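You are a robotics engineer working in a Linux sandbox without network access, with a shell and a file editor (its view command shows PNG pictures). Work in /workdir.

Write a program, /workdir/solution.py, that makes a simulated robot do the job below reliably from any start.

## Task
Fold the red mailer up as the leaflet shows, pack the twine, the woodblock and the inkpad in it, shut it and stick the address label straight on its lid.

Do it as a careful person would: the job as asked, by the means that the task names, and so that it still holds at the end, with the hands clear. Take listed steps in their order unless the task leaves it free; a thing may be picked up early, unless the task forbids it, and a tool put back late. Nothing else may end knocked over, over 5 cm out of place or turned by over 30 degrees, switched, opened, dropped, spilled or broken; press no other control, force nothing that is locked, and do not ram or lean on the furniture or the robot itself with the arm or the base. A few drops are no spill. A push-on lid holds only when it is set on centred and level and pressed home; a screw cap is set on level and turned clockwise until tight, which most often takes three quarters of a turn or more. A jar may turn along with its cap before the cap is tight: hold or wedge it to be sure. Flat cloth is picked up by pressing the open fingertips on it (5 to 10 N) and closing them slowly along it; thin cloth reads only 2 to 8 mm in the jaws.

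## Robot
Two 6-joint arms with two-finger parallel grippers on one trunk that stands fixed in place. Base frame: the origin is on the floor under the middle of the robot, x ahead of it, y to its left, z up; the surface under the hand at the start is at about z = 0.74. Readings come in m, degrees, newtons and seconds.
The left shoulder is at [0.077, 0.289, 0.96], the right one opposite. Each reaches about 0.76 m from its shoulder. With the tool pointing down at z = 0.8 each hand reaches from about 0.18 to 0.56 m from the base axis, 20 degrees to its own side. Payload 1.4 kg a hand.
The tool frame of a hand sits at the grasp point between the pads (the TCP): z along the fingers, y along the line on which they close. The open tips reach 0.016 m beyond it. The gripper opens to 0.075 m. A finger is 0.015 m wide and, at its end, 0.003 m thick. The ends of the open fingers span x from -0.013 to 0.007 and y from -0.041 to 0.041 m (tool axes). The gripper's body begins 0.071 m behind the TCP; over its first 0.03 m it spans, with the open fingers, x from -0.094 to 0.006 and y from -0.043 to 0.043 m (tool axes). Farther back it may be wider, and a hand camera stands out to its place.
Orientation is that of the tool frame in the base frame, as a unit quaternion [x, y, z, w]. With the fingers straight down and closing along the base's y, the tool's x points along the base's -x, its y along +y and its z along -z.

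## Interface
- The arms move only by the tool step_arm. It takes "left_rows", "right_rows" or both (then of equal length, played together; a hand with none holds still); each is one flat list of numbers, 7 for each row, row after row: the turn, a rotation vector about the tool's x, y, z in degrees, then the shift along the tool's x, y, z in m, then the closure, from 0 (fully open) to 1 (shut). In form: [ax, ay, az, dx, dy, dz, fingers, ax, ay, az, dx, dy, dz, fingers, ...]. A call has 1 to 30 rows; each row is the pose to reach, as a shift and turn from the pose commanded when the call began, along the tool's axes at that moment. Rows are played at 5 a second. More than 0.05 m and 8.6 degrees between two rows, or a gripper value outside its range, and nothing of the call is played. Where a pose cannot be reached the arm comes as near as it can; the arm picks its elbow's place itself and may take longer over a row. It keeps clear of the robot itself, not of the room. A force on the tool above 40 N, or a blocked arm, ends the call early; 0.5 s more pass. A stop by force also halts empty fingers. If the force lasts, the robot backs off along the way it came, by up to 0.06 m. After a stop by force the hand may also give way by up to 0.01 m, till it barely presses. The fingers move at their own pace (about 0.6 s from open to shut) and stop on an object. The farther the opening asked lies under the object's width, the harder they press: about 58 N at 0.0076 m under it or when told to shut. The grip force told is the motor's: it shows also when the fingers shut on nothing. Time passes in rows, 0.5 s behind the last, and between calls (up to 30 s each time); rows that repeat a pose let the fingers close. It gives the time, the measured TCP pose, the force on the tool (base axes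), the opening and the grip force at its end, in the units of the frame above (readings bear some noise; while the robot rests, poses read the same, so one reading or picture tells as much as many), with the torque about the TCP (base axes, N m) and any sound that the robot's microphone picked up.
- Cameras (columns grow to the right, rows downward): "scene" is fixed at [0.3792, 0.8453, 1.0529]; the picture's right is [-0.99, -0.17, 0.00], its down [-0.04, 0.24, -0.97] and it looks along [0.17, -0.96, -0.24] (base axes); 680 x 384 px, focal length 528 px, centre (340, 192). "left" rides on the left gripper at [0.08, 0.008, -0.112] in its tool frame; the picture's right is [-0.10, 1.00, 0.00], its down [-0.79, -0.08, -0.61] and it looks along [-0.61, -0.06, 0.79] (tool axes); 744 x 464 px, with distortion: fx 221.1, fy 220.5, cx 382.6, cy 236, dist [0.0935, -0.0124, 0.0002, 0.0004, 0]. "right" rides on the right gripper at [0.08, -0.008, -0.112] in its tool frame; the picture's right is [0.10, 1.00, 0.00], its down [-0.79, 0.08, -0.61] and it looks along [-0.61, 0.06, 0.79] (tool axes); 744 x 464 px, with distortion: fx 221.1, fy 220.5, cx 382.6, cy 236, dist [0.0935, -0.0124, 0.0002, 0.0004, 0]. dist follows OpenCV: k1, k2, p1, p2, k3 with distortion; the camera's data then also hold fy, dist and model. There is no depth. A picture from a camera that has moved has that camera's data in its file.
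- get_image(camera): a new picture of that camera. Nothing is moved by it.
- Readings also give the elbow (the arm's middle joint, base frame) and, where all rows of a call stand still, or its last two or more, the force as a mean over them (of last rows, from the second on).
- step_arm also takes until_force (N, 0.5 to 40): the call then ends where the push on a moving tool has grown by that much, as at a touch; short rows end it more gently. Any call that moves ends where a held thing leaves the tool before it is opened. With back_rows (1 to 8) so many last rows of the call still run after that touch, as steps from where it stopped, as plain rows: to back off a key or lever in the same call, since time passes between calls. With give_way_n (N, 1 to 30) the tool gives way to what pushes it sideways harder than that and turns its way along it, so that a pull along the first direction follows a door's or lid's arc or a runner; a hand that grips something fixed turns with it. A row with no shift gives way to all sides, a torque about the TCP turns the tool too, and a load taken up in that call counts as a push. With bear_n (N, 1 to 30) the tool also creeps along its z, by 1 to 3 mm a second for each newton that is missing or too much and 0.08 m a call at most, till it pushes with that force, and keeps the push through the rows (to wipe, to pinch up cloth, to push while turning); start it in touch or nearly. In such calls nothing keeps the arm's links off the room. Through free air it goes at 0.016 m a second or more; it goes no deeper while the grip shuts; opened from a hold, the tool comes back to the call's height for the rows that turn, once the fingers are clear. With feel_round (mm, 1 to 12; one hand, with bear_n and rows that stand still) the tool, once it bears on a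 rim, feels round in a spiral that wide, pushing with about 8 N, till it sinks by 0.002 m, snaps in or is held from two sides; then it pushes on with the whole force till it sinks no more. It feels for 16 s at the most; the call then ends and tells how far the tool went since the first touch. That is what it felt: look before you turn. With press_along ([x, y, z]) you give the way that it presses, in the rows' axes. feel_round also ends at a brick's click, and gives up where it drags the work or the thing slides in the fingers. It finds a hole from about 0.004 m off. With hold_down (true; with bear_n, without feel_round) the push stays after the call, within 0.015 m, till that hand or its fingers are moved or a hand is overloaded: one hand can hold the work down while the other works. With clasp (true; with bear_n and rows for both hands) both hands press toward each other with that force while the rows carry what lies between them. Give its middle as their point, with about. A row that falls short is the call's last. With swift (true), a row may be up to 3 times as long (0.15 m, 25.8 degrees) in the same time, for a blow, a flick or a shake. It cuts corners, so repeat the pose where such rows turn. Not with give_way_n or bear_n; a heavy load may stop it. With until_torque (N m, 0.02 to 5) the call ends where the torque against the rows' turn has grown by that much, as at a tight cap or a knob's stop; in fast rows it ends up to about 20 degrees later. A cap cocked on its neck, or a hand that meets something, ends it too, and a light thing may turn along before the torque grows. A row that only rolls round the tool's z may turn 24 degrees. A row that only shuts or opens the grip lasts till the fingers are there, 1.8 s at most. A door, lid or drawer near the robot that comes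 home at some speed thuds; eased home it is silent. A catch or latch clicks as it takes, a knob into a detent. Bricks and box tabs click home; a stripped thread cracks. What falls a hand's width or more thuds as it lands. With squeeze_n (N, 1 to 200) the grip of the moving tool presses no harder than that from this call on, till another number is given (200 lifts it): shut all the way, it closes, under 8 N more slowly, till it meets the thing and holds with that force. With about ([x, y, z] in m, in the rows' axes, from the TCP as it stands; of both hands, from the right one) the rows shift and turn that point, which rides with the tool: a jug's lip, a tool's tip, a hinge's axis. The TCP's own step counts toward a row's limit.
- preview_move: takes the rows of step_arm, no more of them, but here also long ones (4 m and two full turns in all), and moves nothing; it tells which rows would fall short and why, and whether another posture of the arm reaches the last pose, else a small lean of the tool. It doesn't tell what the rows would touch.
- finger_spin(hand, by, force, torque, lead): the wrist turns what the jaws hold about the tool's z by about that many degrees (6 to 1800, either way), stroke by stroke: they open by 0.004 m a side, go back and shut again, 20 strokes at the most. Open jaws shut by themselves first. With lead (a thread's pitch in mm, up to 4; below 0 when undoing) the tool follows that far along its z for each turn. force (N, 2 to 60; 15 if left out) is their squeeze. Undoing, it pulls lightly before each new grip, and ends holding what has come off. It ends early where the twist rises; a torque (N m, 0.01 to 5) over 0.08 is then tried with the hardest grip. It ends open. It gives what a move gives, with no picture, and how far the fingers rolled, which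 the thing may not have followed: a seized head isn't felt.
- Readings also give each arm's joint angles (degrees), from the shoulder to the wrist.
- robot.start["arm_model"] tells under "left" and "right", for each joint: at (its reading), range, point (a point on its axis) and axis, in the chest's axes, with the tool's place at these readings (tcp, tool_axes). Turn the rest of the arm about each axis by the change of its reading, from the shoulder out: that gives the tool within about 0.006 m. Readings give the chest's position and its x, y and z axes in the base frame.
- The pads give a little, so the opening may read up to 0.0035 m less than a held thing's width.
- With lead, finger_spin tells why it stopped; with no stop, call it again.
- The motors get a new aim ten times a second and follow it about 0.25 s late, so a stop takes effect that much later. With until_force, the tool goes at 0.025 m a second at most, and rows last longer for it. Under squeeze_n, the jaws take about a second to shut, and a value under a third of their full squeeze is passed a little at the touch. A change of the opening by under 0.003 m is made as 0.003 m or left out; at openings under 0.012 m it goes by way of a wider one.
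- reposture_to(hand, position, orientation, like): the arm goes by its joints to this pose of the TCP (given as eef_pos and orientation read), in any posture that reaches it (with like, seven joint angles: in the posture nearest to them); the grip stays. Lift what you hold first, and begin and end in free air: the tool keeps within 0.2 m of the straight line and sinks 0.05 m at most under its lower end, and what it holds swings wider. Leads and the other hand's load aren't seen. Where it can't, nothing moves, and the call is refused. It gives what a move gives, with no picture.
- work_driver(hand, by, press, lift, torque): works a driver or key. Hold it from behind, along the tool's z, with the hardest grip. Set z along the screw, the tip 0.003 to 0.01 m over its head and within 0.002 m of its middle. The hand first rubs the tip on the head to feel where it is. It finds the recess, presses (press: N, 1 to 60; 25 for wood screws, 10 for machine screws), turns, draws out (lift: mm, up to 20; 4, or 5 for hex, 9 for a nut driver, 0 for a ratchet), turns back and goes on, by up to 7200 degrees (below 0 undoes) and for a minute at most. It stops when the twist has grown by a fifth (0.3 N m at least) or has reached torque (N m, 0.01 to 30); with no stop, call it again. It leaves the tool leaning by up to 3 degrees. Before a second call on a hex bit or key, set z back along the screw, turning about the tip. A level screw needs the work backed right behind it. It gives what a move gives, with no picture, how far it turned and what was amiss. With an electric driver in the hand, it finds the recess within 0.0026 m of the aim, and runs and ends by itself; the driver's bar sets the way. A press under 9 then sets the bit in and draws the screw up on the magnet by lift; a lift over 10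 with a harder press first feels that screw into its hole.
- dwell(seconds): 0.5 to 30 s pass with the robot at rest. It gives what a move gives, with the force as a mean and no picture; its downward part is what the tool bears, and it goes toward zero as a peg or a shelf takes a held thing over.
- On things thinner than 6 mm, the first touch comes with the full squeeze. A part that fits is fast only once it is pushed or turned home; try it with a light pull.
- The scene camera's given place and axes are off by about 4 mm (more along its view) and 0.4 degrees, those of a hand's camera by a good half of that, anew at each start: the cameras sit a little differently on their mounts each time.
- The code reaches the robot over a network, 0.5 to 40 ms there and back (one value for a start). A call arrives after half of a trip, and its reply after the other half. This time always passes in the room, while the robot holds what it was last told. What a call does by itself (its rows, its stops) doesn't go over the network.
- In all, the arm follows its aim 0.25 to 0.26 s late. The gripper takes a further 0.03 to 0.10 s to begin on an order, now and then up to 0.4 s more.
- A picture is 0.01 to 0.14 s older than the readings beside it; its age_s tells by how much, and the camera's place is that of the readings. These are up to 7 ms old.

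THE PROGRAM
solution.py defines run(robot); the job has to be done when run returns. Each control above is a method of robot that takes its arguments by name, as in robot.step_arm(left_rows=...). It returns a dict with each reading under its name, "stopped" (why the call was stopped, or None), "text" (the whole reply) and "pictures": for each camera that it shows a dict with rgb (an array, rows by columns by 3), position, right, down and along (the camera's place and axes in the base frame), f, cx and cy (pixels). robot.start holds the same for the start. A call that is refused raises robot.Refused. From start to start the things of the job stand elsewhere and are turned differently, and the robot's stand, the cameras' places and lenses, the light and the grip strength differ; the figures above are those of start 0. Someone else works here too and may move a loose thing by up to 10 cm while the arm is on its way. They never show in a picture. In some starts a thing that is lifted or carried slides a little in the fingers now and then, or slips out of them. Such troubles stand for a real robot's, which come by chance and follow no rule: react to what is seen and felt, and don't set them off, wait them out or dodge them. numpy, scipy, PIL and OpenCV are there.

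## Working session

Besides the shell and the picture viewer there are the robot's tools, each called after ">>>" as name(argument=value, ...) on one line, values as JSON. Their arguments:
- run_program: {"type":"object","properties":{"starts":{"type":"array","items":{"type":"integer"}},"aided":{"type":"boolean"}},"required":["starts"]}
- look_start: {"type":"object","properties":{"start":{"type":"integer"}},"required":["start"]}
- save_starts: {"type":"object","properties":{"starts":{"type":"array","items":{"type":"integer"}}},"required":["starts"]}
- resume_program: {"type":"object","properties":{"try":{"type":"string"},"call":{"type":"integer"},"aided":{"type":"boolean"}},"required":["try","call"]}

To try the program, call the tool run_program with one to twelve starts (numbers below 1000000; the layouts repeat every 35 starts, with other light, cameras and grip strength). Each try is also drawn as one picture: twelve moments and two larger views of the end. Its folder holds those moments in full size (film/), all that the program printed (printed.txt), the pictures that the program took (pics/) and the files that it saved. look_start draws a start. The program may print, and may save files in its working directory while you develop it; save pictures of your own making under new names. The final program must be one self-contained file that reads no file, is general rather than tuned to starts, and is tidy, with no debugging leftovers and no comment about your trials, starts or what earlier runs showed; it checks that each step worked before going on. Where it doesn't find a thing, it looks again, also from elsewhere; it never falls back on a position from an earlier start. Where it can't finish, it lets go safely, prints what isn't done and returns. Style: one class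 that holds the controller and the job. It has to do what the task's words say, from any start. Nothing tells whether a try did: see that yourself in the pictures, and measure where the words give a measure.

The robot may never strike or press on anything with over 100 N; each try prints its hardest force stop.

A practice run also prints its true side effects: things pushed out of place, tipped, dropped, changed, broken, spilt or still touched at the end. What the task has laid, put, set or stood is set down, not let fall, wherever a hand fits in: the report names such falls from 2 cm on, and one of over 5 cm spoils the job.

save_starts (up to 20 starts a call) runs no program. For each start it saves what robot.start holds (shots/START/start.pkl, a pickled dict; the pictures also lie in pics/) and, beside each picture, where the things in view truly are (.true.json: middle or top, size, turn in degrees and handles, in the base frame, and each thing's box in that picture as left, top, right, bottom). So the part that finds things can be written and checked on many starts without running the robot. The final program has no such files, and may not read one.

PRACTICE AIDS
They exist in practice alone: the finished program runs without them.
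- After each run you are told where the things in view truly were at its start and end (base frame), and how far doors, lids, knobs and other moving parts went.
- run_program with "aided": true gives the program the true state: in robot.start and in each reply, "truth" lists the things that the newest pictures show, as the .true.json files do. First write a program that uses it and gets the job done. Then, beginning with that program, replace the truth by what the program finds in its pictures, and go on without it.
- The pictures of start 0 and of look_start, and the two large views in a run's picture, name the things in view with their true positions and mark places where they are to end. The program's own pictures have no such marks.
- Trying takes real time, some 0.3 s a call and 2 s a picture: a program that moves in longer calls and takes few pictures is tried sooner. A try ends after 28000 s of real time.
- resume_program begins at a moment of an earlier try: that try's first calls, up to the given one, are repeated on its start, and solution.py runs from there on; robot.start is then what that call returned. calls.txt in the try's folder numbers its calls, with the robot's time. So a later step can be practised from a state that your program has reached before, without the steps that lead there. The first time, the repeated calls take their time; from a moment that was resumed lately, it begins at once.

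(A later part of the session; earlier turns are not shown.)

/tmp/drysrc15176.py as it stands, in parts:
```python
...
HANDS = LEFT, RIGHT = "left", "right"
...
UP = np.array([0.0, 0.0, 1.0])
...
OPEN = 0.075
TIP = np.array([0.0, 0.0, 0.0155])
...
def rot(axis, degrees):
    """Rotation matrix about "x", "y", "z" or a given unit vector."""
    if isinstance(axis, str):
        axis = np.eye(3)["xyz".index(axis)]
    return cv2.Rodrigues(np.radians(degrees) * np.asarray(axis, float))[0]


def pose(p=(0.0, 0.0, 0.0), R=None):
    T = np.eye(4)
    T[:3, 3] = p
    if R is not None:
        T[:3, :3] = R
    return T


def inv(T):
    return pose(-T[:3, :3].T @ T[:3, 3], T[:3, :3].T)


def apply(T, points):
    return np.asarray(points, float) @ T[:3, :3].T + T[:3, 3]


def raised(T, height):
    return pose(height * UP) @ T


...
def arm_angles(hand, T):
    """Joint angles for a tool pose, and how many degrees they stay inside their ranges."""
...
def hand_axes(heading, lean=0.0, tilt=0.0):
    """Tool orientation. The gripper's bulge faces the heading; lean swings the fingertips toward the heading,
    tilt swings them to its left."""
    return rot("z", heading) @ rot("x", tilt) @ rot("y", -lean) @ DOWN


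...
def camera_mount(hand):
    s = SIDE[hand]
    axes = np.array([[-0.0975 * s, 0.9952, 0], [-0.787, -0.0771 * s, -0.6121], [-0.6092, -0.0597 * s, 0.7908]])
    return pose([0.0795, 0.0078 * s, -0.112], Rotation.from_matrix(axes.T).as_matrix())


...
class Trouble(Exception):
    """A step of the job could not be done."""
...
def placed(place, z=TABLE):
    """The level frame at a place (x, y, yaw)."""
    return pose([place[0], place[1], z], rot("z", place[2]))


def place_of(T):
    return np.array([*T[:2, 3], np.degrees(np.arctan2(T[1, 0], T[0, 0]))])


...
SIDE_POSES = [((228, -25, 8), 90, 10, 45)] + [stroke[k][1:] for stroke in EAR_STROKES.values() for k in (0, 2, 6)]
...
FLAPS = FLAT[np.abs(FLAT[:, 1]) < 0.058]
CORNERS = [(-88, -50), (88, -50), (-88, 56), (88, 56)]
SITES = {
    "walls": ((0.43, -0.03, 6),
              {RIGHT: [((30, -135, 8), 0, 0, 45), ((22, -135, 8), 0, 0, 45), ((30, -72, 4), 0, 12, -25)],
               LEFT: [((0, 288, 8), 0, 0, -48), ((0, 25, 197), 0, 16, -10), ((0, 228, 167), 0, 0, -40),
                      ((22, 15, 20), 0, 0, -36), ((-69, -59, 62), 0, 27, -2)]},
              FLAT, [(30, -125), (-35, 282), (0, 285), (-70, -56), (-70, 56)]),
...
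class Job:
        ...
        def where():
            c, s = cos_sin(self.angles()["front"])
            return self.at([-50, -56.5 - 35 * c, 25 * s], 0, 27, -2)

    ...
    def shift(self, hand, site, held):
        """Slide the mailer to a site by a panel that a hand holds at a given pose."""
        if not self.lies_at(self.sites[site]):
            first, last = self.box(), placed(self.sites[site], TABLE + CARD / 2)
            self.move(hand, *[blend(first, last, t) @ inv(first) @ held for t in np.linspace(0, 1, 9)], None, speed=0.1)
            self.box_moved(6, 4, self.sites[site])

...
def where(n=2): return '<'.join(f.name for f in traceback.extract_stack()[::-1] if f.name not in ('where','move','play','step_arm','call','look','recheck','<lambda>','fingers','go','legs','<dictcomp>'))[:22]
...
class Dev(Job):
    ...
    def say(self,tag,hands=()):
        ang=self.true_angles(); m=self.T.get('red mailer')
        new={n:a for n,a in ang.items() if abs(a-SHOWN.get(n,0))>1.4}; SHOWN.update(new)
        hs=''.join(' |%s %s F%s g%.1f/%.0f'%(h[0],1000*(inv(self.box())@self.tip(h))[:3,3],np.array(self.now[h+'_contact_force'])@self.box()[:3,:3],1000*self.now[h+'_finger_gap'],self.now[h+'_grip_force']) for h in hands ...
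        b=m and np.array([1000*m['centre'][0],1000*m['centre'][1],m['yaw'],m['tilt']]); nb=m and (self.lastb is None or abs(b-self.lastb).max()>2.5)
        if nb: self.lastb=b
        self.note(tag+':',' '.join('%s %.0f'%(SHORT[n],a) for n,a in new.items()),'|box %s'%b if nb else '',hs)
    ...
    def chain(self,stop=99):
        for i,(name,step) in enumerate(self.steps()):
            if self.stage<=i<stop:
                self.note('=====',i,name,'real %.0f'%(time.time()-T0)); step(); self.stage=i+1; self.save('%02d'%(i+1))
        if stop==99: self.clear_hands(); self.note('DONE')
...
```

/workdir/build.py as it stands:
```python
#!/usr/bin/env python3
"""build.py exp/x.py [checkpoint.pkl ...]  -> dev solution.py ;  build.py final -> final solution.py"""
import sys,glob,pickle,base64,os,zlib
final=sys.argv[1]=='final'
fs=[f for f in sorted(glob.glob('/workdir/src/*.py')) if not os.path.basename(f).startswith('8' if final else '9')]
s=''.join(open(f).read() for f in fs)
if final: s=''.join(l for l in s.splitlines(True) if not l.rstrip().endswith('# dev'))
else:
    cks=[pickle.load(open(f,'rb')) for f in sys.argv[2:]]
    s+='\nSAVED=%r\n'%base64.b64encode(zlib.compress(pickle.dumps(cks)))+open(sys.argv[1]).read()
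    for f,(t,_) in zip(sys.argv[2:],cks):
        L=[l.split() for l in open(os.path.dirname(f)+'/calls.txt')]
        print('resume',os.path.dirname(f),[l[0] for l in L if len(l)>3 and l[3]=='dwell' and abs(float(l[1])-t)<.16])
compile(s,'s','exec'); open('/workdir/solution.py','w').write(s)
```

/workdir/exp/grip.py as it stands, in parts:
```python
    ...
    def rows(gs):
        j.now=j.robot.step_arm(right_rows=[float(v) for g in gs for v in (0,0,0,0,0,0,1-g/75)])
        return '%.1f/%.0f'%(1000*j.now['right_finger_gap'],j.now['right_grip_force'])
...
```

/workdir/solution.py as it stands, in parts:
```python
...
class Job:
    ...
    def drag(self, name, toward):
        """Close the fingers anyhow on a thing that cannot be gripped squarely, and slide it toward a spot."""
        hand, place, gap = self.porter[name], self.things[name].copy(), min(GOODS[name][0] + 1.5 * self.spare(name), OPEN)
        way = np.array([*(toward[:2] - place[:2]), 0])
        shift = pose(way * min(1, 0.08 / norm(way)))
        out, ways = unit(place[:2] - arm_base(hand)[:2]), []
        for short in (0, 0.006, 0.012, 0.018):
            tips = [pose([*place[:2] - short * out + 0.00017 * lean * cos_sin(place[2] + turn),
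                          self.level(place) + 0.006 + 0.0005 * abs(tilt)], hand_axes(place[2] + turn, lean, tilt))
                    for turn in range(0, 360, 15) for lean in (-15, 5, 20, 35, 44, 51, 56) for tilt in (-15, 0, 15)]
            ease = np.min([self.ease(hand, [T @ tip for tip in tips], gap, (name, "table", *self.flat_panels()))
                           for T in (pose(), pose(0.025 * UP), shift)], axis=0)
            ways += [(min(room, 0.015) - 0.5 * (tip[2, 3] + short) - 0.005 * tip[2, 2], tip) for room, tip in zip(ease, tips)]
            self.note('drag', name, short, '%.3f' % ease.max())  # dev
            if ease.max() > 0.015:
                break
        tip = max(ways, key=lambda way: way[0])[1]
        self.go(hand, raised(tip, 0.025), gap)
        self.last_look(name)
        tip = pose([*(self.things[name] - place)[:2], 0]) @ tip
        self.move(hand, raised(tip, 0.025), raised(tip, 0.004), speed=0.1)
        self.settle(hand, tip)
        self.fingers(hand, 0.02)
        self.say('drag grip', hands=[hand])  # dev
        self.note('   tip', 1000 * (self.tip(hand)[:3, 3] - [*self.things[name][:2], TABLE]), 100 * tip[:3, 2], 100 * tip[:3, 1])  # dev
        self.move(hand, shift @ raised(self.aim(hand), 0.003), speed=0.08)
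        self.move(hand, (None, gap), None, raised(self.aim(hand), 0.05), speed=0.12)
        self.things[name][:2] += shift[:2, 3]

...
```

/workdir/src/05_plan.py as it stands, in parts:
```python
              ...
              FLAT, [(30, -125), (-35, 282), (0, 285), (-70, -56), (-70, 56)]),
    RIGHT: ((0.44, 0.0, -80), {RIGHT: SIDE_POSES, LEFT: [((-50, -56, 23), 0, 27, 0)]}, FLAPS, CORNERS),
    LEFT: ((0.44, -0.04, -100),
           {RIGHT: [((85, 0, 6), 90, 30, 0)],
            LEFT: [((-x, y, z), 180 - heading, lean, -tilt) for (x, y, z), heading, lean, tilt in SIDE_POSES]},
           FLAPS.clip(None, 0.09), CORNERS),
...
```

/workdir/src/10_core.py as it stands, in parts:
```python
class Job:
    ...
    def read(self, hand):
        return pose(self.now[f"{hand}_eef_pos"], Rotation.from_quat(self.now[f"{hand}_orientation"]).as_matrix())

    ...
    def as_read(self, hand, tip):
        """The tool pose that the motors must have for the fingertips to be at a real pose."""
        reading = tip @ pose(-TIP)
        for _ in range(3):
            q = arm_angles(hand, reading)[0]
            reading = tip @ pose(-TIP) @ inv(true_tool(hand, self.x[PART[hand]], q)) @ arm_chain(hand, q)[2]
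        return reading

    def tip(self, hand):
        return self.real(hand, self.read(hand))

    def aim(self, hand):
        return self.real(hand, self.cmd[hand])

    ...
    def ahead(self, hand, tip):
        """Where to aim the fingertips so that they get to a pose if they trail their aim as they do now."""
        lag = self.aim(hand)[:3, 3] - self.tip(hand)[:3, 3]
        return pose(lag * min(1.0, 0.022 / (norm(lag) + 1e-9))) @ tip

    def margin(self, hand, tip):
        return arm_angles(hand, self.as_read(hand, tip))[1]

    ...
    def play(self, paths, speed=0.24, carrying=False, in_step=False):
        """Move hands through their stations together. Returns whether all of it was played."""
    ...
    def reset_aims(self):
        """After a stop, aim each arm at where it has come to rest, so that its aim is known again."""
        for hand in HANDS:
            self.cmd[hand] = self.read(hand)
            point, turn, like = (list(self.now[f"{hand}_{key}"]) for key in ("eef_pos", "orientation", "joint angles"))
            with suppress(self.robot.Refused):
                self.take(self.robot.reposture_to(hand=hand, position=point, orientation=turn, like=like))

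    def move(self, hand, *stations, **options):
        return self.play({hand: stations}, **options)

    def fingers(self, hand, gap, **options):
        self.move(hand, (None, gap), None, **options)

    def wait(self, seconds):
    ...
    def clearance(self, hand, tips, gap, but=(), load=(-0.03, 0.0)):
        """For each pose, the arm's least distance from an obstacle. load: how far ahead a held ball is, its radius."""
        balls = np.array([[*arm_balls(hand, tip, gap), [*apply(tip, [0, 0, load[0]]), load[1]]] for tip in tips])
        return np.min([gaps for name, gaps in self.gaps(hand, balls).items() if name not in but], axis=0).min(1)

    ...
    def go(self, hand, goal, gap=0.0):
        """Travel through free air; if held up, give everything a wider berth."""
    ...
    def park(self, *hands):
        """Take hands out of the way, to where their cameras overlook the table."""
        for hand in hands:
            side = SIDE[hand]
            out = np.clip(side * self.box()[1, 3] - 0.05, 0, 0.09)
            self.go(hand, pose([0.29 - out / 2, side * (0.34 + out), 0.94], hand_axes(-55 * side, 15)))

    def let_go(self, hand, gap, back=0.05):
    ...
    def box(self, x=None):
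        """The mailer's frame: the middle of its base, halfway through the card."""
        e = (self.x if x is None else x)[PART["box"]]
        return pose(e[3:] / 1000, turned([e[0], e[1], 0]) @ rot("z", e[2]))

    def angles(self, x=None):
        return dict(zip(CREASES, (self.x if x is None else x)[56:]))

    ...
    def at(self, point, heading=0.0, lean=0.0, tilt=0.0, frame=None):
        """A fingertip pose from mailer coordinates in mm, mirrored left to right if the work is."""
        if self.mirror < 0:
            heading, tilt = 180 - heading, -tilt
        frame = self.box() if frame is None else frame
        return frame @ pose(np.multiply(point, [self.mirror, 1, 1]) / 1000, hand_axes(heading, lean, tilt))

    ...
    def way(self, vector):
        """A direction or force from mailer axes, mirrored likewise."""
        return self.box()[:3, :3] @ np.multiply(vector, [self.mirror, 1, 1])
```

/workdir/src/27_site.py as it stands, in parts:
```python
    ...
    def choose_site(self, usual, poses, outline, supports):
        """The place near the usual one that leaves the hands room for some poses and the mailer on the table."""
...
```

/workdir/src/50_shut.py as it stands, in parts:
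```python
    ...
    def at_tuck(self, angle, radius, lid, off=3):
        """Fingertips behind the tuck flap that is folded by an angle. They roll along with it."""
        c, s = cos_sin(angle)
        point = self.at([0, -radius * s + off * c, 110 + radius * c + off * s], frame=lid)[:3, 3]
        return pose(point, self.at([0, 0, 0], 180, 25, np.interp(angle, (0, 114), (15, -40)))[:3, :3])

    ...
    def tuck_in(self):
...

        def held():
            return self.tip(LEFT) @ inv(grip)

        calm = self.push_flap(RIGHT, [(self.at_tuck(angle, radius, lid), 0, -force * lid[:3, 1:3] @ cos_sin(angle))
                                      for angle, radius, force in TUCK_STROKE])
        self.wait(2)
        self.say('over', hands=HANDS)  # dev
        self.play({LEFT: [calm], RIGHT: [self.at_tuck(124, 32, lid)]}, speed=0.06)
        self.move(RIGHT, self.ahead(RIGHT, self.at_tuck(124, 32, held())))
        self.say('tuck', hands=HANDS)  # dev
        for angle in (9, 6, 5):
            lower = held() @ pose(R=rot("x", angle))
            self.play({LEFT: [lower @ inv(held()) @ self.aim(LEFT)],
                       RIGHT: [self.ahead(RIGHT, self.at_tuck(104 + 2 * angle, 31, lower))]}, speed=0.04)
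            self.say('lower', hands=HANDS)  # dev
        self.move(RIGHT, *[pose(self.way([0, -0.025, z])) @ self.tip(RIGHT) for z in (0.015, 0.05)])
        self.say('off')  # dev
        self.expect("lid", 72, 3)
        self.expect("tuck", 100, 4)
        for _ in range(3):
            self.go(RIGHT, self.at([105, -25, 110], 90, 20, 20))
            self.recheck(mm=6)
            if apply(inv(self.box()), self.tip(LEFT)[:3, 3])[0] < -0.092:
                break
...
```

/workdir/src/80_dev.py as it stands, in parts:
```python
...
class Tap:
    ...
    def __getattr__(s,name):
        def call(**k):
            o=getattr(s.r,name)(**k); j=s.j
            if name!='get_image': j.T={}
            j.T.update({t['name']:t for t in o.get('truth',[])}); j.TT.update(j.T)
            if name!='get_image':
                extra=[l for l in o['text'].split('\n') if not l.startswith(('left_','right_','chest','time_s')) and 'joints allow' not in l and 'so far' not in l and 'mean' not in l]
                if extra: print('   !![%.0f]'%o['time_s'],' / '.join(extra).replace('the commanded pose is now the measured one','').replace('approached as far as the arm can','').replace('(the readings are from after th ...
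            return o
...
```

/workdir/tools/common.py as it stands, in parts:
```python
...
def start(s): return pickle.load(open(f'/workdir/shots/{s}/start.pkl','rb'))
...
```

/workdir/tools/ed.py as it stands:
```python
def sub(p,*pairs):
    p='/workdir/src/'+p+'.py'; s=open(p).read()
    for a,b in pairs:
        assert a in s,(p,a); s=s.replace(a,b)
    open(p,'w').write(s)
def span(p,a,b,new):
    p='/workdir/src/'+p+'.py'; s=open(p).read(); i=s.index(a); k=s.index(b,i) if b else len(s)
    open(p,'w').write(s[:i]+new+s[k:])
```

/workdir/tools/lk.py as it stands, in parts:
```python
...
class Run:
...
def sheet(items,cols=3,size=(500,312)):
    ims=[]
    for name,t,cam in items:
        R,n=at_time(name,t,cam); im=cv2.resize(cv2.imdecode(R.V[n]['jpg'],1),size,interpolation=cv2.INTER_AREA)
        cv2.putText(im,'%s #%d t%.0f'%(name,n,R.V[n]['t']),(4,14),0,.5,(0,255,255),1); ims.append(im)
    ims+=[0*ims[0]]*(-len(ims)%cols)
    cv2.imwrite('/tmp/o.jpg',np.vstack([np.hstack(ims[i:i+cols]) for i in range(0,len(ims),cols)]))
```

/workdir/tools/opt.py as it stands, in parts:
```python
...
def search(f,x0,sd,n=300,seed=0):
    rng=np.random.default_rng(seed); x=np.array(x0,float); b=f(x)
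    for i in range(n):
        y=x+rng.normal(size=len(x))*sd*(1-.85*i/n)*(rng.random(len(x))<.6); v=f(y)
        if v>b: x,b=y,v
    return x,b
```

```bash
cd /workdir && for r in runs/07[3-9]_* runs/08*; do n=${r##*start}; s=$(grep -h " site " $r/log.txt 2>/dev/null | sed -E 's/^\[[0-9]+\] site //' | tr '\n' ' '); [ -n "$s" ] && echo "$((n%35)) $(basename $r) $s"; done | sort -n | awk '{ if ($8+0>70 || $8+0<-70 || $10<0.012 || $6<0.005 || $14<0.012 || $18<0.012) print}' | cut -c1-150; cat tools/dry.py | head -70; grep -n "def arm_angles" -A32 src/00_head.py
```

```text
0 085_start105 [430 -15 6] 0.022 [430 75 -75] 0.017 [440 -40 -100] 0.025 [420 15 -105] 0.019 
1 085_start106 [430 15 11] 0.018 [440 120 -85] 0.015 [440 -40 -100] 0.025 [420 -0 -105] 0.025 
2 082_start37 [420 30 11] 0.017 [440 135 -75] 0.014 [440 -40 -100] 0.025 [420 -0 -100] 0.020 
2 085_start107 [420 30 11] 0.017 [440 135 -75] 0.014 [440 -40 -100] 0.025 [420 -0 -100] 0.020 
10 082_start45 [420 15 1] 0.018 [440 120 -80] 0.015 [440 -40 -100] 0.025 [410 -15 -105] 0.020 
19 073_start19 [410 30 11] 0.017 [440 135 -80] 0.015 [440 -40 -100] 0.025 [420 -15 -105] 0.022 
19 083_start54 [410 30 11] 0.017 [440 120 -80] 0.015 [440 -40 -100] 0.025 [420 -0 -105] 0.024 
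24 073_start24 [430 -15 6] 0.008 [440 210 -80] 0.012 [440 -25 -100] 0.022 [420 -15 -105] 0.022 
24 086_start129 [430 -15 6] 0.007 [440 210 -80] 0.012 [440 -25 -100] 0.022 [420 -15 -105] 0.022 
25 082_start60 [440 -15 6] 0.020 [440 90 -85] 0.016 [440 -40 -100] 0.025 [410 -15 -105] 0.020 
26 073_start26 [390 60 16] 0.000 [430 180 -85] 0.013 [440 -40 -100] 0.025 [410 -15 -105] 0.020 
26 086_start131 [390 60 16] 0.001 [430 180 -85] 0.013 [440 -40 -100] 0.025 [410 -15 -105] 0.020 
27 083_start62 [420 30 6] 0.018 [440 135 -80] 0.015 [440 -40 -100] 0.025 [420 -15 -105] 0.020 
29 083_start64 [430 15 11] 0.018 [450 120 -80] 0.015 [440 -40 -100] 0.025 [420 -0 -100] 0.020 
31 083_start66 [410 15 11] 0.016 [440 135 -80] 0.015 [440 -40 -100] 0.025 [420 -15 -105] 0.022 
33 085_start138 [390 -135 1] -0.013 [430 -45 -80] 0.019 [430 -55 -100] 0.020 [430 -60 -105] 0.018 
33 086_start138 [400 -135 1] -0.012 [430 -45 -80] 0.019 [430 -55 -100] 0.020 [430 -60 -105] 0.018 
33 086_start173 [390 -135 -4] -0.019 [380 -0 -75] 0.014 [440 -70 -100] 0.020 [420 -45 -105] 0.018 
"""Kinematic dry run of the chain on saved layouts: dry.py first_stage last_stage layouts..."""
import sys,pickle,numpy as np,glob,os,traceback,time,re
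sys.path.insert(0,'/workdir'); from tools.lay import layout
src=''.join(open(f).read() for f in sorted(glob.glob('/workdir/src/*.py')) if os.path.basename(f)[0]!='9'); open('/tmp/drysrc%d.py'%os.getpid(),'w').write(src)
exec(compile(src,'/tmp/drysrc%d.py'%os.getpid(),'exec'),globals()); sys.stdout=_out; cv2.setNumThreads(1)
ALL=pickle.load(open('/tmp/all.pkl','rb')); V=os.environ.get('V')
REC=[];i=0
class R:
    def __init__(s,n): s.start=pickle.load(open(f'/workdir/shots/{n}/start.pkl','rb')); s.t=0
    def step_arm(s,**k):
        s.t+=len(k.get('left_rows') or k.get('right_rows'))/35+.5; return s.dwell(0)
    def dwell(s,seconds): s.t+=seconds; return dict(s.start,time_s=s.t,text='click',left_grip_force=0,right_grip_force=s.t**30,**{h+'_finger_gap':max(.0065,j.gap[h]) for h in HANDS})
class D(Dev):
    def read(s,h): return s.cmd[h] if hasattr(s,'cmd') else Job.read(s,h)
    def say(s,*a,**k): pass
    seen=save=say
    def note(s,*a):
        if V or a[0] in('REACH','drag') or a[0]=='site' and float(a[2])<.012 or a[0]=='label plan' and a[1][0]<.015 or a[0]=='dabs' and float(a[1])<.02: Dev.note(s,*a)
        elif a[0]=='aside': print(a[1][0]+('' if float(a[3].split()[1])>.04 else '(room%s)'%a[3].split()[1])+('' if float(a[3].split()[3])>.004 else '-drag'))
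    def view(s,*a): return {"rgb":np.zeros(1)}
    def look(s,*c,scan=()):
        for c in scan:
            if c in (('front',0,40),('tuck',0,30)): s.expect(c[0],10,1)
        return [None]
    def holds(s,n): return True
    def looks_rather(s,*a): return False
    def look_anew(s): pass
    def pushing(s,h,tip,*a):
        T=Job.pushing(s,h,tip,*a); m=s.margin(h,T)
        if m<3: print('   PUSHMARGIN %.0f'%m,h,arm_angles(h,s.as_read(h,T))[0],where())
        return tip
    def play(s,paths,speed=.24,**k):
        if os.environ.get('REC') and not any(f.name in('go','carry') for f in traceback.extract_stack()):
          for h,st in paths.items():
            for x in st:
                x=x[0] if isinstance(x,tuple) else x
                if x is not None: REC.append((i,h,where(),inv(s.box())@x))
        if V:
          for h,st in paths.items():
            rows=s.rows_to(h,s.legs(h,st,speed)); B=np.array([arm_balls(h,s.real(h,T),g) for T,g in rows]); B=B[:,B[0,:,3]>.0135]
            near={n:round(1000*g.min()) for n,g in s.gaps(h,B).items() if g.min()<(-.006 if n in PANELS else .002)}
            m=min(arm_angles(h,T)[1] for T,g in rows)
            if near or m<6: print('   CLOSE[%.0f]'%s.now['time_s'],h[0],near,'m%.0f'%m,where())
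        return Job.play(s,paths,speed,**k)
def find_thing(v,name,c,half,*a):
    if name=='stuck label': return 1,place_of(j.label_spot())
    return (0 if half<.02 and name!='label' else 1),j.things.get(name,np.zeros(3)).copy()
a,b=map(int,sys.argv[1:3])
for n in map(int,sys.argv[3:]):
    print('## layout',n); j=D(R(n)); T=layout(n); pl=lambda k:np.array([*T[k]['centre'][:2],T[k]['yaw']])
    j.things={k:pl(k) for k in GOODS}|{'label':pl('address label')}; j.box_moved(1,1,pl('red mailer'))
    feeder=feeder_block(j.things["label"])[0]
    known = (blank_gap(j.box(), MAP) < 0.02) | (np.linalg.norm(MAP - feeder[:3, 3], axis=-1) < 0.15)
    for k in GOODS: known |= np.linalg.norm(MAP[..., :2] - j.things[k][:2], axis=-1) < 0.05
    x=j.x; j.x=ALL[n][1]; views=[Job.view(j,c,p) for c,p in j.robot.start['pictures'].items()]; j.x=x
    j.map=map_table(views,np.array([j.box()[:2, 3], *(j.things[k][:2] for k in GOODS)]), known); j.park(*HANDS)
    if n==33: j.map=pickle.load(open('/workdir/runs/085_start138/ck_01.pkl','rb'))[1]['map']
    if os.environ.get('REC'):
        j.sites={k:np.array(v[0]) for k,v in SITES.items()}; j.box_moved(1,1,j.sites['walls'])
        j.things.update(twine=np.array([.585,.335,0]),inkpad=np.array([.5,.32,0]),woodblock=np.array([.6,.26,0]))
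    try:
        for i,(name,step) in enumerate(j.steps()):
            if a<=i<=b:
                t0=time.time(); step()
                if V: print('== done',i,name,'cpu %.0f sim %.0f'%(time.time()-t0,j.robot.t))
    except Exception as e: print('EXC',name,repr(e),[f'{f.name}: {f.line[:80 if V else 0]}' for f in traceback.extract_tb(e.__traceback__)[1:] if f.name not in ('move','play','rows_to','<dictcomp>')][-3:])
if REC: pickle.dump(REC,open('/tmp/rec.pkl','wb'))
107:def arm_angles(hand, T):
108-    """Joint angles for a tool pose, and how many degrees they stay inside their ranges."""
109-    s = SIDE[hand]
110-    wrist = apply(T, [-HAND_OFF, 0, -HAND]) - arm_base(hand)
111-    heading = np.degrees(np.arctan2(wrist[1], wrist[0]))
112-    R = rot("z", -heading) @ T[:3, :3]
113-    pitch = np.degrees(np.arctan2(R[0, 2], R[2, 2])) % 360
114-    swing = np.degrees(np.arcsin(np.clip(-R[1, 2], -1, 1)))
115-    roll = np.degrees(np.arctan2(R[1, 0], R[1, 1]))
116-    out = np.hypot(*wrist[:2]) - SHOULDER - WRIST * np.sin(np.radians(pitch))
117-    up = wrist[2] - WRIST * np.cos(np.radians(pitch))
118-    fore = np.hypot(FORE, FORE_OFF)
119-    cosine = (out ** 2 + up ** 2 - UPPER ** 2 - fore ** 2) / (2 * UPPER * fore)
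120-    bend = np.arccos(np.clip(cosine, -1, 1))
121-    lift = np.degrees(np.arctan2(out, up) - np.arctan2(fore * np.sin(bend), UPPER + fore * np.cos(bend)))
122-    elbow = np.degrees(bend + np.arctan2(FORE_OFF, FORE))
123-    q = np.array([-s * heading, lift, elbow, pitch - lift - elbow, 90 - s * swing, -s * roll])
124-    margin = min((q - Q_LOW).min(), (Q_HIGH - q).min(), np.degrees(bend) - 12 - 100 * max(cosine - 1, 0))
125-    return q, margin
126-
127-
128-def within_reach(hand, T):
129-    """A tool pose, turned a little about the fingertips if a joint would be at its limit."""
130-    for _ in range(16):
131-        if arm_angles(hand, T)[1] > 1:
132-            return T
133-        T = max((T @ pose(TIP, rot(axis, step)) @ pose(-TIP) for axis in "xyz" for step in (-1.5, 1.5)),
134-                key=lambda near: arm_angles(hand, near)[1])
135-    raise Trouble(f"the {hand} arm cannot reach that far")
136-
137-
138-def hand_axes(heading, lean=0.0, tilt=0.0):
139-    """Tool orientation. The gripper's bulge faces the heading; lean swings the fingertips toward the heading,
```

```bash
cd /workdir && cat > tools/sites.py <<'E'
import sys,pickle,numpy as np,glob,os,time
src=''.join(open(f).read() for f in sorted(glob.glob('/workdir/src/*.py')) if os.path.basename(f)[0]!='9')
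exec(src); sys.stdout=_out
class R:
    def __init__(s,n): s.start=pickle.load(open(f'/workdir/shots/{n}/start.pkl','rb'))
def load(run,ck):
    n=int(run.split('start')[1])%35
    j=Dev(R(n)); j.__dict__.update(pickle.load(open(f'/workdir/runs/{run}/ck_{ck:02d}.pkl','rb'))[1]); return j
if __name__=='__main__' and len(sys.argv)>1:
  for run in sys.argv[1:]:
    j=load(run,1); print(run,j.things['label']*[1000,1000,1])
    u,poses,o,s=SITES[RIGHT]
    extra=[((85,30,34),90,18,0),((60,0,60),90,30,0),((85,0,6),90,30,0)]
    for P in (poses,{**poses,RIGHT:poses[RIGHT]+extra}):
        p=j.choose_site(u,P,o,s)
        print('    margins',np.array([j.margin(RIGHT,j.at(*st,placed(p))) for st in poses[RIGHT]+extra]),'%.0f'%j.margin(LEFT,j.at(*poses[LEFT][0],placed(p))))
E
python3 tools/sites.py 086_start129 086_start131 085_start107 085_start106 085_start105 086_start122 086_start173
```

```text
086_start129 [332 -217 242]
[0] site [440 210 -80] 0.012
    margins [47 18 50 48 62 67 29 -46 -2 25] 41
[0] site [430 165 -90] -0.001
    margins [50 52 36 39 47 63 56 8 33 47] 37
086_start131 [504 -254 297]
[0] site [430 180 -85] 0.013
    margins [48 45 43 42 53 70 47 -20 26 41] 41
[0] site [390 165 -80] 0.012
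    margins [46 45 39 36 45 62 59 22 46 57] 36
085_start107 [488 -292 257]
[0] site [440 135 -75] 0.014
    margins [44 18 51 39 53 62 48 5 45 54] 50
[0] site [430 135 -75] 0.014
    margins [44 25 49 38 51 63 52 14 48 57] 48
085_start106 [383 -310 243]
[0] site [440 120 -85] 0.015
    margins [45 43 41 36 44 62 60 25 49 59] 50
[0] site [440 120 -85] 0.015
    margins [45 43 41 36 44 62 60 25 49 59] 50
085_start105 [396 -368 285]
[0] site [430 75 -75] 0.017
    margins [42 18 52 39 49 58 56 30 59 66] 47
[0] site [430 75 -75] 0.017
    margins [42 18 52 39 49 58 56 30 59 66] 47
086_start122 [425 -410 242]
[0] site [440 15 -80] 0.021
    margins [44 35 48 28 39 58 60 51 71 69] 60
[0] site [440 15 -80] 0.021
    margins [44 35 48 28 39 58 60 51 71 69] 60
086_start173 [71 -588 221]
[0] site [380 -0 -75] 0.014
    margins [42 31 44 17 28 46 57 63 58 52] 49
[0] site [380 -0 -75] 0.014
    margins [42 31 44 17 28 46 57 63 58 52] 49
```

```bash
cd /workdir && grep -h "out of reach" runs/*/log.txt runs/*/printed.txt 2>/dev/null | sed -E 's/\[[0-9]+\]//; s/short by.*//' | sed -E 's/[0-9]+/N/g' | cut -c1-200 | sort | uniq -c | sort -rn | head -12; grep -H "out of reach" runs/0[5-8]*/log.txt | cut -c1-260 | tail -8; cat tools/lk.py
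```

```text
     15    !! left hand out of reach, approached as far as the arm can: row N (row N: the arm would meet the robot's body; 
     12    !! left hand out of reach, : row N (row N: the arm would meet the other arm; 
      9    !! left hand out of reach, : row N (row N: the arm would meet the robot's body; 
      4    !! right hand out of reach, : row N (row N: the arm would meet the other arm; 
      3    !! right hand out of reach, : row N (row N: the arm would meet the robot's body; 
      2    !! right hand out of reach, approached as far as the arm can: row N (row N: the arm can't take that pose from this posture; 
      1 right hand out of reach, approached as far as the arm can: row N (row N: joint N at its end (N is at the shoulder); 
      1 GO right [ N.N -N.N  N.  ] dt N.N ['stopped', 'text', 'time_s', 'left_eef_pos', 'left_orientation', 'left_contact_force', 'left_moment', 'left_finger_gap', 'left_grip_force', 'left_joint angles', 'lef
      1    !! right hand out of reach, : row N (row N: the arm can't take that pose from this posture; 
runs/073_start4/log.txt:   !![770] left hand out of reach, : row 1 (row 1: the arm would meet the other arm; short by 0.021 m and 2.0 degrees) press<lay_label<stick_
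runs/082_start39/log.txt:   !![774] right hand out of reach, : row 5 (row 5: the arm would meet the other arm; short by 0.018 m and 4.0 degrees) park<lay_label<stick_l
runs/085_start105/log.txt:   !![459] left hand out of reach, : row 1 (row 1: the arm would meet the other arm; short by 0.005 m and 0.0 degrees) lift<seat<fold_side<fo
runs/085_start138/log.txt:   !![320] left hand out of reach, : row 13 (row 13: the arm would meet the other arm; short by 0.003 m and 1.0 degrees) grip_card<grip_front<f
runs/085_start138/log.txt:   !![321] left hand out of reach, : row 1 (row 1: the arm would meet the other arm; short by 0.013 m and 4.0 degrees) grip_card<grip_front<f
runs/085_start138/log.txt:   !![322] left hand out of reach, : row 1 (row 1: the arm would meet the other arm; short by 0.014 m and 4.0 degrees) grip_card<grip_front<f
runs/085_start138/log.txt:   !![323] left hand out of reach, : row 1 (row 1: the arm would meet the other arm; short by 0.014 m and 4.0 degrees) grip_card<grip_front<f
runs/086_start129/log.txt:   !![415] right hand out of reach, : row 1 (row 1: the arm can't take that pose from this posture; short by 0.0 m and 3.0 degrees) straighten_back<fold_s
"""from tools.lk import * ; R=Run('051_start25'); R.show([44,60])"""
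import glob,sys,pickle,numpy as np,os
src=''.join(open(f).read() for f in sorted(glob.glob('/workdir/src/*.py')) if os.path.basename(f)[0]!='9')
exec(src,globals()); sys.stdout=_out
class _R: start=pickle.load(open('/workdir/shots/25/start.pkl','rb'))
class Run:
    loaded=()
    def __init__(s,name):
        s.dir=glob.glob('/workdir/runs/%s'%name)[0]; V,L=pickle.load(open(s.dir+'/looks.pkl','rb'))[:2]
        s.V={v['n']:v for v in V}; s.L={l['n'][0]:l for l in L}; s.j=Job(_R())
    def view(s,n,x=None):
        v=dict(s.V[n]); v['rgb']=cv2.imdecode(v['jpg'],1)[:,:,::-1].astype(np.float32)
        if x is not None: v['pose']=s.j.camera_pose(v,x)
        v['robot']=robot_mask(v['rgb']); v['slack']=np.full(6,.01) if v['camera']=='scene' else SLACK+.1*abs(v['lag'])
        v['straight']=straighten(v); return v
    def pics(s,n,x=None,sc=1):
        l=s.L[n]; x=l['x'] if x is None else x
        return [draw_model(s.view(k,x),panel_frames(s.j.box(x),s.j.angles(x)),sc) for k in l['n'][:2]]
    def show(s,ns,out='/tmp/o.jpg'):
        cv2.imwrite(out,np.vstack([np.hstack(s.pics(n)) for n in ns]))
    def redo(s,n):
        l=s.L[n]; j=s.j; j.x,j.cov=l['x0'].copy(),l['cov0'].copy(); V={s.V[k]['camera']:s.view(k,j.x) for k in l['n']}
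        j.view=lambda c:V[c]; j.look(*V,scan=l['scan']); return j
    def err(s,n,x):
        m=s.L[n]['T']['red mailer']; return (place_of(s.j.box(x))-[*m['centre'][:2],m['yaw']])*[1000,1000,1]
    def true(s,n): T=s.L[n]['T']; return {k:T['red mailer '+t]['now'] for k,t in TRUE_NAME.items() if 'red mailer '+t in T}
def at_time(name,t,cam):
    R=Run(name); n=min((k for k,v in R.V.items() if v['camera']==cam),key=lambda k:abs(R.V[k]['t']-t)); return R,n
def sheet(items,cols=3,size=(500,312)):
    ims=[]
    for name,t,cam in items:
        R,n=at_time(name,t,cam); im=cv2.resize(cv2.imdecode(R.V[n]['jpg'],1),size,interpolation=cv2.INTER_AREA)
        cv2.putText(im,'%s #%d t%.0f'%(name,n,R.V[n]['t']),(4,14),0,.5,(0,255,255),1); ims.append(im)
    ims+=[0*ims[0]]*(-len(ims)%cols)
    cv2.imwrite('/tmp/o.jpg',np.vstack([np.hstack(ims[i:i+cols]) for i in range(0,len(ims),cols)]))
```

```bash
cd /workdir && python3 - <<'E'
exec(open('tools/lk.py').read())
R=Run('086_start114')
for n,v in R.V.items():
    if 545<v['t']<582:
        m=v['T'].get('red mailer'); print(n,v['camera'],'%.1f'%v['t'],v['q'],m and (np.array(m['centre'][:2])*1000,round(m['yaw'])), v['T'].get('woodblock',{}).get('yaw'))
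sheet([('086_start114',554,'left'),('086_start114',563,'left'),('086_start114',570,'left'),('086_start114',570,'right'),('086_start114',580.5,'left'),('086_start114',532,'right')])
E
grep -n "def arm_balls" -B12 -A16 src/00_head.py; grep -n "def overlap" -A22 src/01_model.py
```

```text
116 left 553.6 [31 44 59 75 105 -89] (array([400, -25]), -94) 44.0
117 left 563.4 [11 55 61 60 94 52] (array([400, -25]), -94) 44.0
118 left 569.8 [11 42 80 55 95 69] (array([400, -25]), -94) 58.0
119 right 569.8 [-11 -10 118 65 77 -67] (array([400, -25]), -94) 59.0
120 left 580.5 [-6 36 74 71 75 82] (array([400, -25]), -94) 59.0
121 left 580.5 [-6 36 74 71 75 82] (array([400, -25]), -94) 59.0
122 right 580.5 [-11 -10 118 65 76 -67] (array([400, -25]), -94) 59.0
143-
144-def hand_balls(gap):
145-    """Balls (x, y, z, radius in tool axes) that cover fingers, gripper body and camera."""
146-    balls = [(x, side * (gap * 500 + r / 2), z, r) for side in (-1, 1) for x, z, r in
147-             ((0, 8, 7), (-5, -8, 11), (-5, -28, 13), (-24, -28, 13), (-6, -54, 17), (-30, -54, 17), (-55, -56, 16),
148-              (-80, -64, 16))]
149-    balls += [(x, y, -80, 17) for x in (-8, -32, -56, -80) for y in (-29, 0, 29)]
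150-    balls += [(-44, 0, z, 32) for z in (-105, -135, -165, -195)] + [(-85, 0, -100, 20)]
151-    balls += [(x, 0, -122, 10) for x in (0, 20, 40, 60)] + [(85, 0, -120, 17)]
152-    return np.array(balls) / 1000
153-
154-
155:def arm_balls(hand, tip, gap):
156-    """Balls that cover a hand with its fingertips at a pose, and its arm."""
157-    tool = tip @ pose(-TIP)
158-    points, axes, _ = arm_chain(hand, arm_angles(hand, tool)[0])
159-    balls = hand_balls(gap)
160-    out = SIDE[hand] * axes[4]
161-    wrist = [(*(points[4] + 0.06 * out), 0.038), (*((points[3] + points[4]) / 2 + 0.04 * out), 0.035)]
162-    arm = [(*(points[3] + t * (points[2] - points[3])), 0.042 + 0.018 * t ** 2) for t in np.linspace(0, 1, 6)]
163-    arm += [(*(points[2] + t * (points[1] - points[2])), 0.045) for t in (0.2, 0.4)]
164-    return np.r_[np.c_[apply(tool, balls[:, :3]), balls[:, 3]], wrist, arm]
165-
166-
167-def block_gap(balls, frame, half):
168-    """Distance from each ball to a block with the given half sizes."""
169-    beyond = np.abs(apply(inv(frame), balls[..., :3])) - half
170-    return norm(beyond.clip(0), axis=-1) + beyond.max(-1).clip(None, 0) - balls[..., 3]
171-
```

View /tmp/o.jpg

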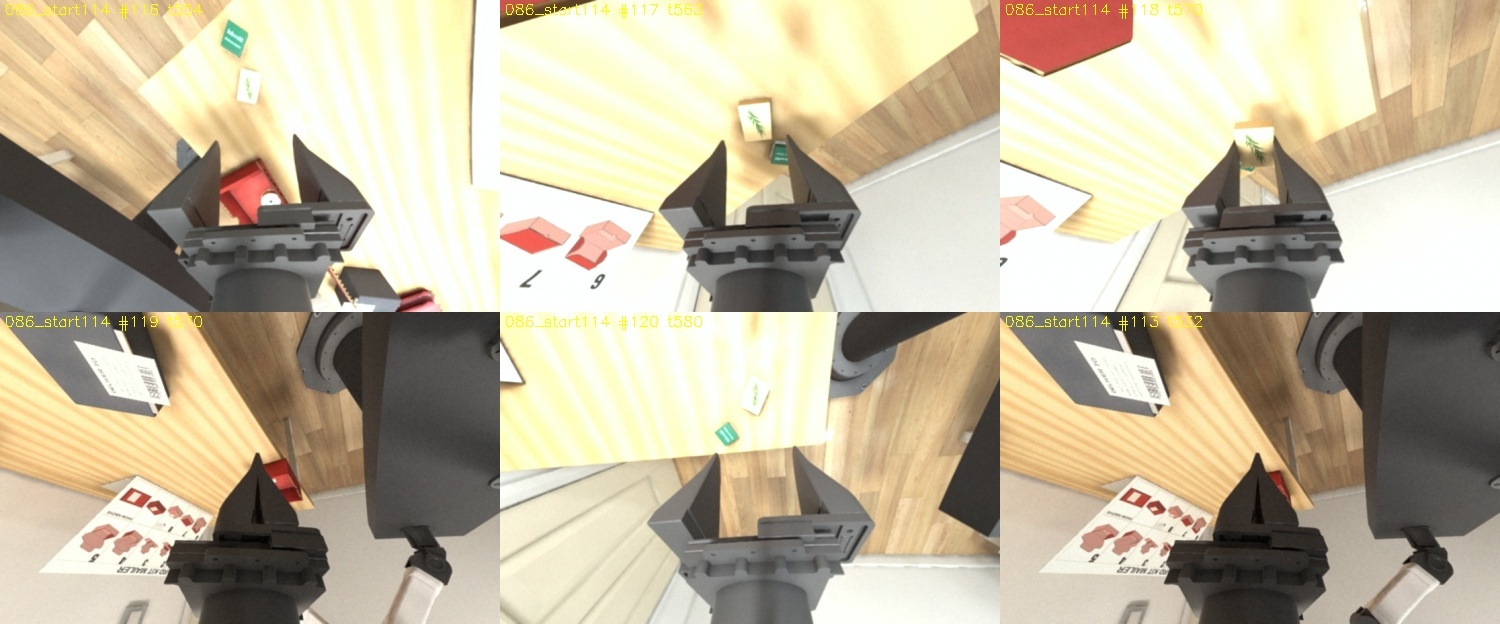

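```bash
cd /workdir && python3 - <<'E'
import sys; sys.path.insert(0,'tools'); from ed import *
sub('80_dev',("""            if name!='get_image': j.T={}
""","""            if name!='get_image': j.T={}
            for t in o.get('truth',[]):
                old=j.TT.get(t['name']); w=[f.name for f in traceback.extract_stack()]
                if old and 'centre' in t and t['name'] in('red mailer',) and norm(np.subtract(t['centre'],old['centre']))>.006 and {'go','pack'}&set(w): print('   BUMP[%.0f]'%j.now['time_s'],1000*np.subtract(t['centre'],old['centre']),'go' in w,where())
"""))
E
cat exp/all.py; cat > exp/pack.py <<'E'
def experiment(j): j.chain(10)
E
python3 build.py exp/pack.py runs/086_start114/ck_08.pkl
```

```text
def experiment(j):
    j.seated=bool(j.seated); j.chain()
resume runs/086_start114 ['316']
```

>>> resume_program(try="runs/086_start114", call=316, aided=true)

```text
start 114: the program ran to its end; ended at 650 s after 73 calls; force stops 0; side effects: kit box on the floor; picture: runs/087_start114/film.png
truly, at the start (base frame, m): red mailer middle [0.548, -0.07, 0.741], turned 115.0 degrees; twine middle [0.733, 0.188, 0.749], turned -88.0 degrees; red mailer inside top [0.544, -0.072, 0.743], turned 115.0 degrees; woodblock middle [0.604, 0.172, 0.749], turned 47.0 degrees; inkpad middle [0.401, 0.165, 0.749], turned -62.0 degrees; address label middle [0.442, -0.442, 0.815], turned -129.0 degrees; red mailer tuck flap middle [0.321, -0.174, 0.741], turned to -0.0 degrees (shut 90.0, open 0.0); red mailer left lid wing middle [0.434, -0.23, 0.741], turned to 0.0 degrees (shut 90.0, open 0.0); red mailer lid middle [0.394, -0.141, 0.741], turned to -0.0 degrees (shut 90.0, open 0.0); red mailer back wall middle [0.47,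 -0.106, 0.741], turned to -0.0 degrees (shut 90.0, open 0.0); red mailer left back ear middle [0.517, -0.205, 0.741], turned to 0.0 degrees (shut 90.0, open 0.0); red mailer right lid wing middle [0.352, -0.052, 0.741], turned to 0.0 degrees (shut 90.0, open 0.0); red mailer right back ear middle [0.425, -0.005, 0.741], turned to 0.0 degrees (shut 90.0, open 0.0); red mailer left outer wall middle [0.597, -0.177, 0.741], turned to -0.0 degrees (shut 90.0, open 0.0); red mailer left wall top middle [0.61, -0.206, 0.741], turned to 0.0 degrees (shut 90.0, open 0.0); label feeder middle [0.475, -0.469, 0.777], turned -129.0 degrees
truly, at the end (base frame, m): red mailer middle [0.236, -0.075, 0.031], turned -84.0 degrees; twine middle [0.223, -0.097, 0.055], turned -58.0 degrees; red mailer inside top [0.24, -0.074, 0.033], turned -84.0 degrees; woodblock middle [0.392, 0.002, 0.749], turned -3.0 degrees; inkpad middle [0.545, 0.258, 0.749], turned -61.0 degrees; address label middle [0.442, -0.442, 0.815], turned -129.0 degrees; label feeder middle [0.475, -0.469, 0.777], turned -129.0 degrees; leaflet middle [0.937, -0.07, 0.873], turned -96.0 degrees
truly, parts that move: red mailer tuck flap turns from 90 (shut) to 0 (open) degrees: -0 at the start, -20 to 32.2 on the way, -2.8 at the end; red mailer left lid wing turns from 90 (shut) to 0 (open) degrees: 0 at the start, 0 to 1.6 on the way, 1.4 at the end; red mailer lid turns from 90 (shut) to 0 (open) degrees: -0 at the start, -33.2 to 10.3 on the way, -12.9 at the end; red mailer back wall turns from 90 (shut) to 0 (open) degrees: -0 at the start, -0.1 to 152.8 on the way, 91.2 at the end; red mailer left back ear turns from 90 (shut) to 0 (open) degrees: 0 at the start, -18.6 to 172 on the way, 89.5 at the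 end; red mailer right lid wing turns from 90 (shut) to 0 (open) degrees: 0 at the start, -0.8 to 0.3 on the way, -0.2 at the end; red mailer right back ear turns from 90 (shut) to 0 (open) degrees: 0 at the start, -43.6 to 161 on the way, 89.5 at the end; red mailer left outer wall turns from 90 (shut) to 0 (open) degrees: -0 at the start, -0.1 to 90.5 on the way, 89.5 at the end
```

```bash
cd /workdir && cut -c1-200 runs/087_start114/log.txt | head -22; python3 - <<'E'
import sys; sys.argv=sys.argv[:1]
exec(open('tools/sites.py').read())
j=load('086_start114',8); print({k:round(v) for k,v in j.angles().items() if k in('lid','back','tuck','left wing')}, place_of(j.box())*[1000,1000,1])
for p,l in (([.29,-.34,.94],15),([.29,-.34,.94],35),([.33,-.28,.94],35),([.33,-.28,.94],45),([.33,-.28,.92],40)):
    T=pose(p,hand_axes(55,l)); q,m=arm_angles(RIGHT,j.as_read(RIGHT,T)); C=T@pose(-TIP)@camera_mount(RIGHT)
    u=apply(inv(C),j.box()[:3,3]); print(p,l,q,'%.0f'%m,221*u[:2]/u[2]+[382,236],1000*j.clearance(RIGHT,[T],OPEN))
E
```

```text
[529] ===== 8 pack the woodblock real 0
[533]  seen woodblock 0.76 [598 171] err [-6 -1] 0 z749 tilt0
[533] pack woodblock ease -0.009 0 34
[537]  seen woodblock 0.78 [598 171] err [-6 -1] -1 z749 tilt0
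[537] aside woodblock [475 195 0] room 0.054 ease -0.008 0 26 -60
[537] drag woodblock 0 0.020
[544]  seen woodblock 0.43 [596 169] err [-8 -3] 4 z749 tilt0
[548] drag grip: front 90 back 89 lid -15 Lfe 90 Lbe 90 Louter 90 Ltop 85 Linner 94   |l [-175 135 6] F[1 -1 2] g55.1/58
[548]    tip [3 -6 7] [30 -49 -82] [86 52 0]
   BUMP[548] [-20 -7 0] False drag<set_aside<bring_n
   BUMP[549] [-7 -7 0] False drag<set_aside<bring_n
   BUMP[551] [-22 -26 0] True watch<locate<set_aside
[556]  seen woodblock 0.81 [519 187] err [-7 -3] 0 z749 tilt0
[556] aside woodblock [475 195 0] room 0.054 ease 0.014 0 6 60
[565]  seen woodblock 0.65 [519 188] err [-7 -2] 1 z749 tilt0
[569] gripped: lid -13 |box [398 -25 -94 0]  |l [-182 50 4] F[-0 0 1] g35.0/59
[570] lifted:    |l [-183 49 35] F[0 2 -2] g35.0/59
[572]  look#118 transfer<set_aside<bri err [96 14 -22] 
[578] down:    |l [-176 -107 4] F[0 1 6] g35.0/59
[582]  seen woodblock 0.86 [476 196] err [-7 -1] 1 z749 tilt0
[582]  look#121 pack<chain<experiment< err [96 14 -22] 
[582] pack woodblock ease 0.043 0 14
{'back': 91, 'lid': -17, 'tuck': 1, 'left wing': 0} [441 15 -100]
[0.29, -0.34, 0.94] 15 [-11 -10 118 65 76 -67] 23 [401 259] [101]
[0.29, -0.34, 0.94] 35 [-27 -14 124 63 56 -82] 25 [405 202] [99]
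[0.33, -0.28, 0.94] 35 [-9 -12 123 50 59 -61] 38 [410 188] [126]
[0.33, -0.28, 0.94] 45 [-16 -15 128 46 48 -66] 42 [414 159] [101]
[0.33, -0.28, 0.92] 40 [-12 -13 130 43 54 -64] 45 [412 182] [97]
```

```bash
cd /workdir && python3 - <<'E'
import sys; sys.path.insert(0,'tools'); from ed import *
sub('10_core',
("""                row = re.search(r"in row (\\d+).*left the tool", self.now["text"])
                self.reset_aims()
                if carrying or not row:
                    return False
                # Card that gives way between the fingers ends a call too; both hands then take up their aims again.
                rest = {hand: rows[hand][min(first + int(row[1]), length) - 1:] if hand in rows
                        else [(begin[hand], self.gap[hand])] for hand in HANDS}
""","""                row = re.search(r"row (\\d+)(.*left the tool|: the arm can't|: joint)", self.now["text"])
                self.reset_aims()
                played = first + int(row[1]) - ("tool" in row[2]) if row else length
                if carrying or played >= length:
                    return False
                # Card that gives way between the fingers, or a row that falls short, is no reason to leave the rest undone.
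                rest = {hand: rows[hand][played:] if hand in rows else [(begin[hand], self.gap[hand])] for hand in HANDS}
"""),
("""        self.move(hand, (None, gap), None, **options)
""","""        self.move(hand, (None, gap), None, None)
"""),
("def fingers(self, hand, gap, **options):","def fingers(self, hand, gap):"),
("""            self.go(hand, pose([0.29 - out / 2, side * (0.34 + out), 0.94], hand_axes(-55 * side, 15)))
""","""            x, y, lean = (0.33, 0.3, 45) if self.seated else (0.29, 0.34, 15)
            self.go(hand, pose([x - out / 2, side * (y + out), 0.94], hand_axes(-55 * side, lean)))
"""),
("to where their cameras overlook the table.","to where their cameras overlook the table, or later the box."))
sub('05_plan',("""    RIGHT: ((0.44, 0.0, -80), {RIGHT: SIDE_POSES, LEFT: [((-50, -56, 23), 0, 27, 0)]}, FLAPS, CORNERS),
""","""    RIGHT: ((0.44, 0.0, -80),
            {RIGHT: [*SIDE_POSES, ((85, 30, 34), 90, 18, 0), ((60, 0, 60), 90, 30, 0)], LEFT: [((-50, -56, 23), 0, 27, 0)]},
            FLAPS, CORNERS),
"""))
sub('25_goods',("for T in (pose(), pose(0.025 * UP), shift)], axis=0)","for T in (pose(), pose(0.025 * UP), pose(shift[:3, 3] / 2), shift, raised(shift, 0.05))], axis=0)"))
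span('50_shut',"        self.play({LEFT: [calm], RIGHT: [self.at_tuck(124, 32, lid)]}, speed=0.06)","        self.move(RIGHT, *[pose(self.way([0, -0.025, z]))","""        for further in (2, 8, 14, 18):
            self.play({LEFT: [calm], RIGHT: [self.at_tuck(124 + further, 32, lid)]}, speed=0.06)
            self.move(RIGHT, self.ahead(RIGHT, self.at_tuck(124 + further, 32, held())))
            self.say('tuck', hands=HANDS)  # dev
            lower(9, 122 + further)
            lower(6, 116 + further / 2)
            if (lid @ grip - self.tip(LEFT))[2, 3] > 0.0125:
                break
        else:
            raise Trouble("the tuck flap catches on the front wall")
        lower(5, 114)
""")
sub('50_shut',("""            return self.tip(LEFT) @ inv(grip)

""","""            return self.tip(LEFT) @ inv(grip)

        def lower(angle, tuck):
            goal = held() @ pose(R=rot("x", angle))
            self.play({LEFT: [goal @ inv(held()) @ self.aim(LEFT)], RIGHT: [self.ahead(RIGHT, self.at_tuck(tuck, 31, goal))]},
                      speed=0.04)
            self.say('lower', hands=HANDS)  # dev

"""))
E
cat tools/ed.py; sed -n '/def tuck_in/,/self.expect("lid", 72/p' src/50_shut.py; grep -n "self.fingers(" src/*.py
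```

```text
def sub(p,*pairs):
    p='/workdir/src/'+p+'.py'; s=open(p).read()
    for a,b in pairs:
        assert a in s,(p,a); s=s.replace(a,b)
    open(p,'w').write(s)
def span(p,a,b,new):
    p='/workdir/src/'+p+'.py'; s=open(p).read(); i=s.index(a); k=s.index(b,i) if b else len(s)
    open(p,'w').write(s[:i]+new+s[k:])
    def tuck_in(self):
        """Fold the tuck flap, lead it in behind the front wall and press the lid down."""
        lid = self.lid()
        grip = inv(lid) @ self.tip(LEFT)
        self.note('grip', 1000 * grip[:3, 3], turn_of(inv(pose(R=hand_axes(180, -60))) @ grip))  # dev

        def held():
            return self.tip(LEFT) @ inv(grip)

        def lower(angle, tuck):
            goal = held() @ pose(R=rot("x", angle))
            self.play({LEFT: [goal @ inv(held()) @ self.aim(LEFT)], RIGHT: [self.ahead(RIGHT, self.at_tuck(tuck, 31, goal))]},
                      speed=0.04)
            self.say('lower', hands=HANDS)  # dev

        calm = self.push_flap(RIGHT, [(self.at_tuck(angle, radius, lid), 0, -force * lid[:3, 1:3] @ cos_sin(angle))
                                      for angle, radius, force in TUCK_STROKE])
        self.wait(2)
        self.say('over', hands=HANDS)  # dev
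        for further in (2, 8, 14, 18):
            self.play({LEFT: [calm], RIGHT: [self.at_tuck(124 + further, 32, lid)]}, speed=0.06)
            self.move(RIGHT, self.ahead(RIGHT, self.at_tuck(124 + further, 32, held())))
            self.say('tuck', hands=HANDS)  # dev
            lower(9, 122 + further)
            lower(6, 116 + further / 2)
            if (lid @ grip - self.tip(LEFT))[2, 3] > 0.0125:
                break
        else:
            raise Trouble("the tuck flap catches on the front wall")
        lower(5, 114)
        self.move(RIGHT, *[pose(self.way([0, -0.025, z])) @ self.tip(RIGHT) for z in (0.015, 0.05)])
        self.say('off')  # dev
        self.expect("lid", 72, 3)
src/25_goods.py:61:        self.fingers(hand, 0.02)
src/25_goods.py:78:        self.fingers(hand, width - 0.011)
src/30_fold.py:190:            self.fingers(hand, 0)
src/50_shut.py:40:            self.fingers(hand, 0)
src/50_shut.py:196:        self.fingers(RIGHT, 0)
```

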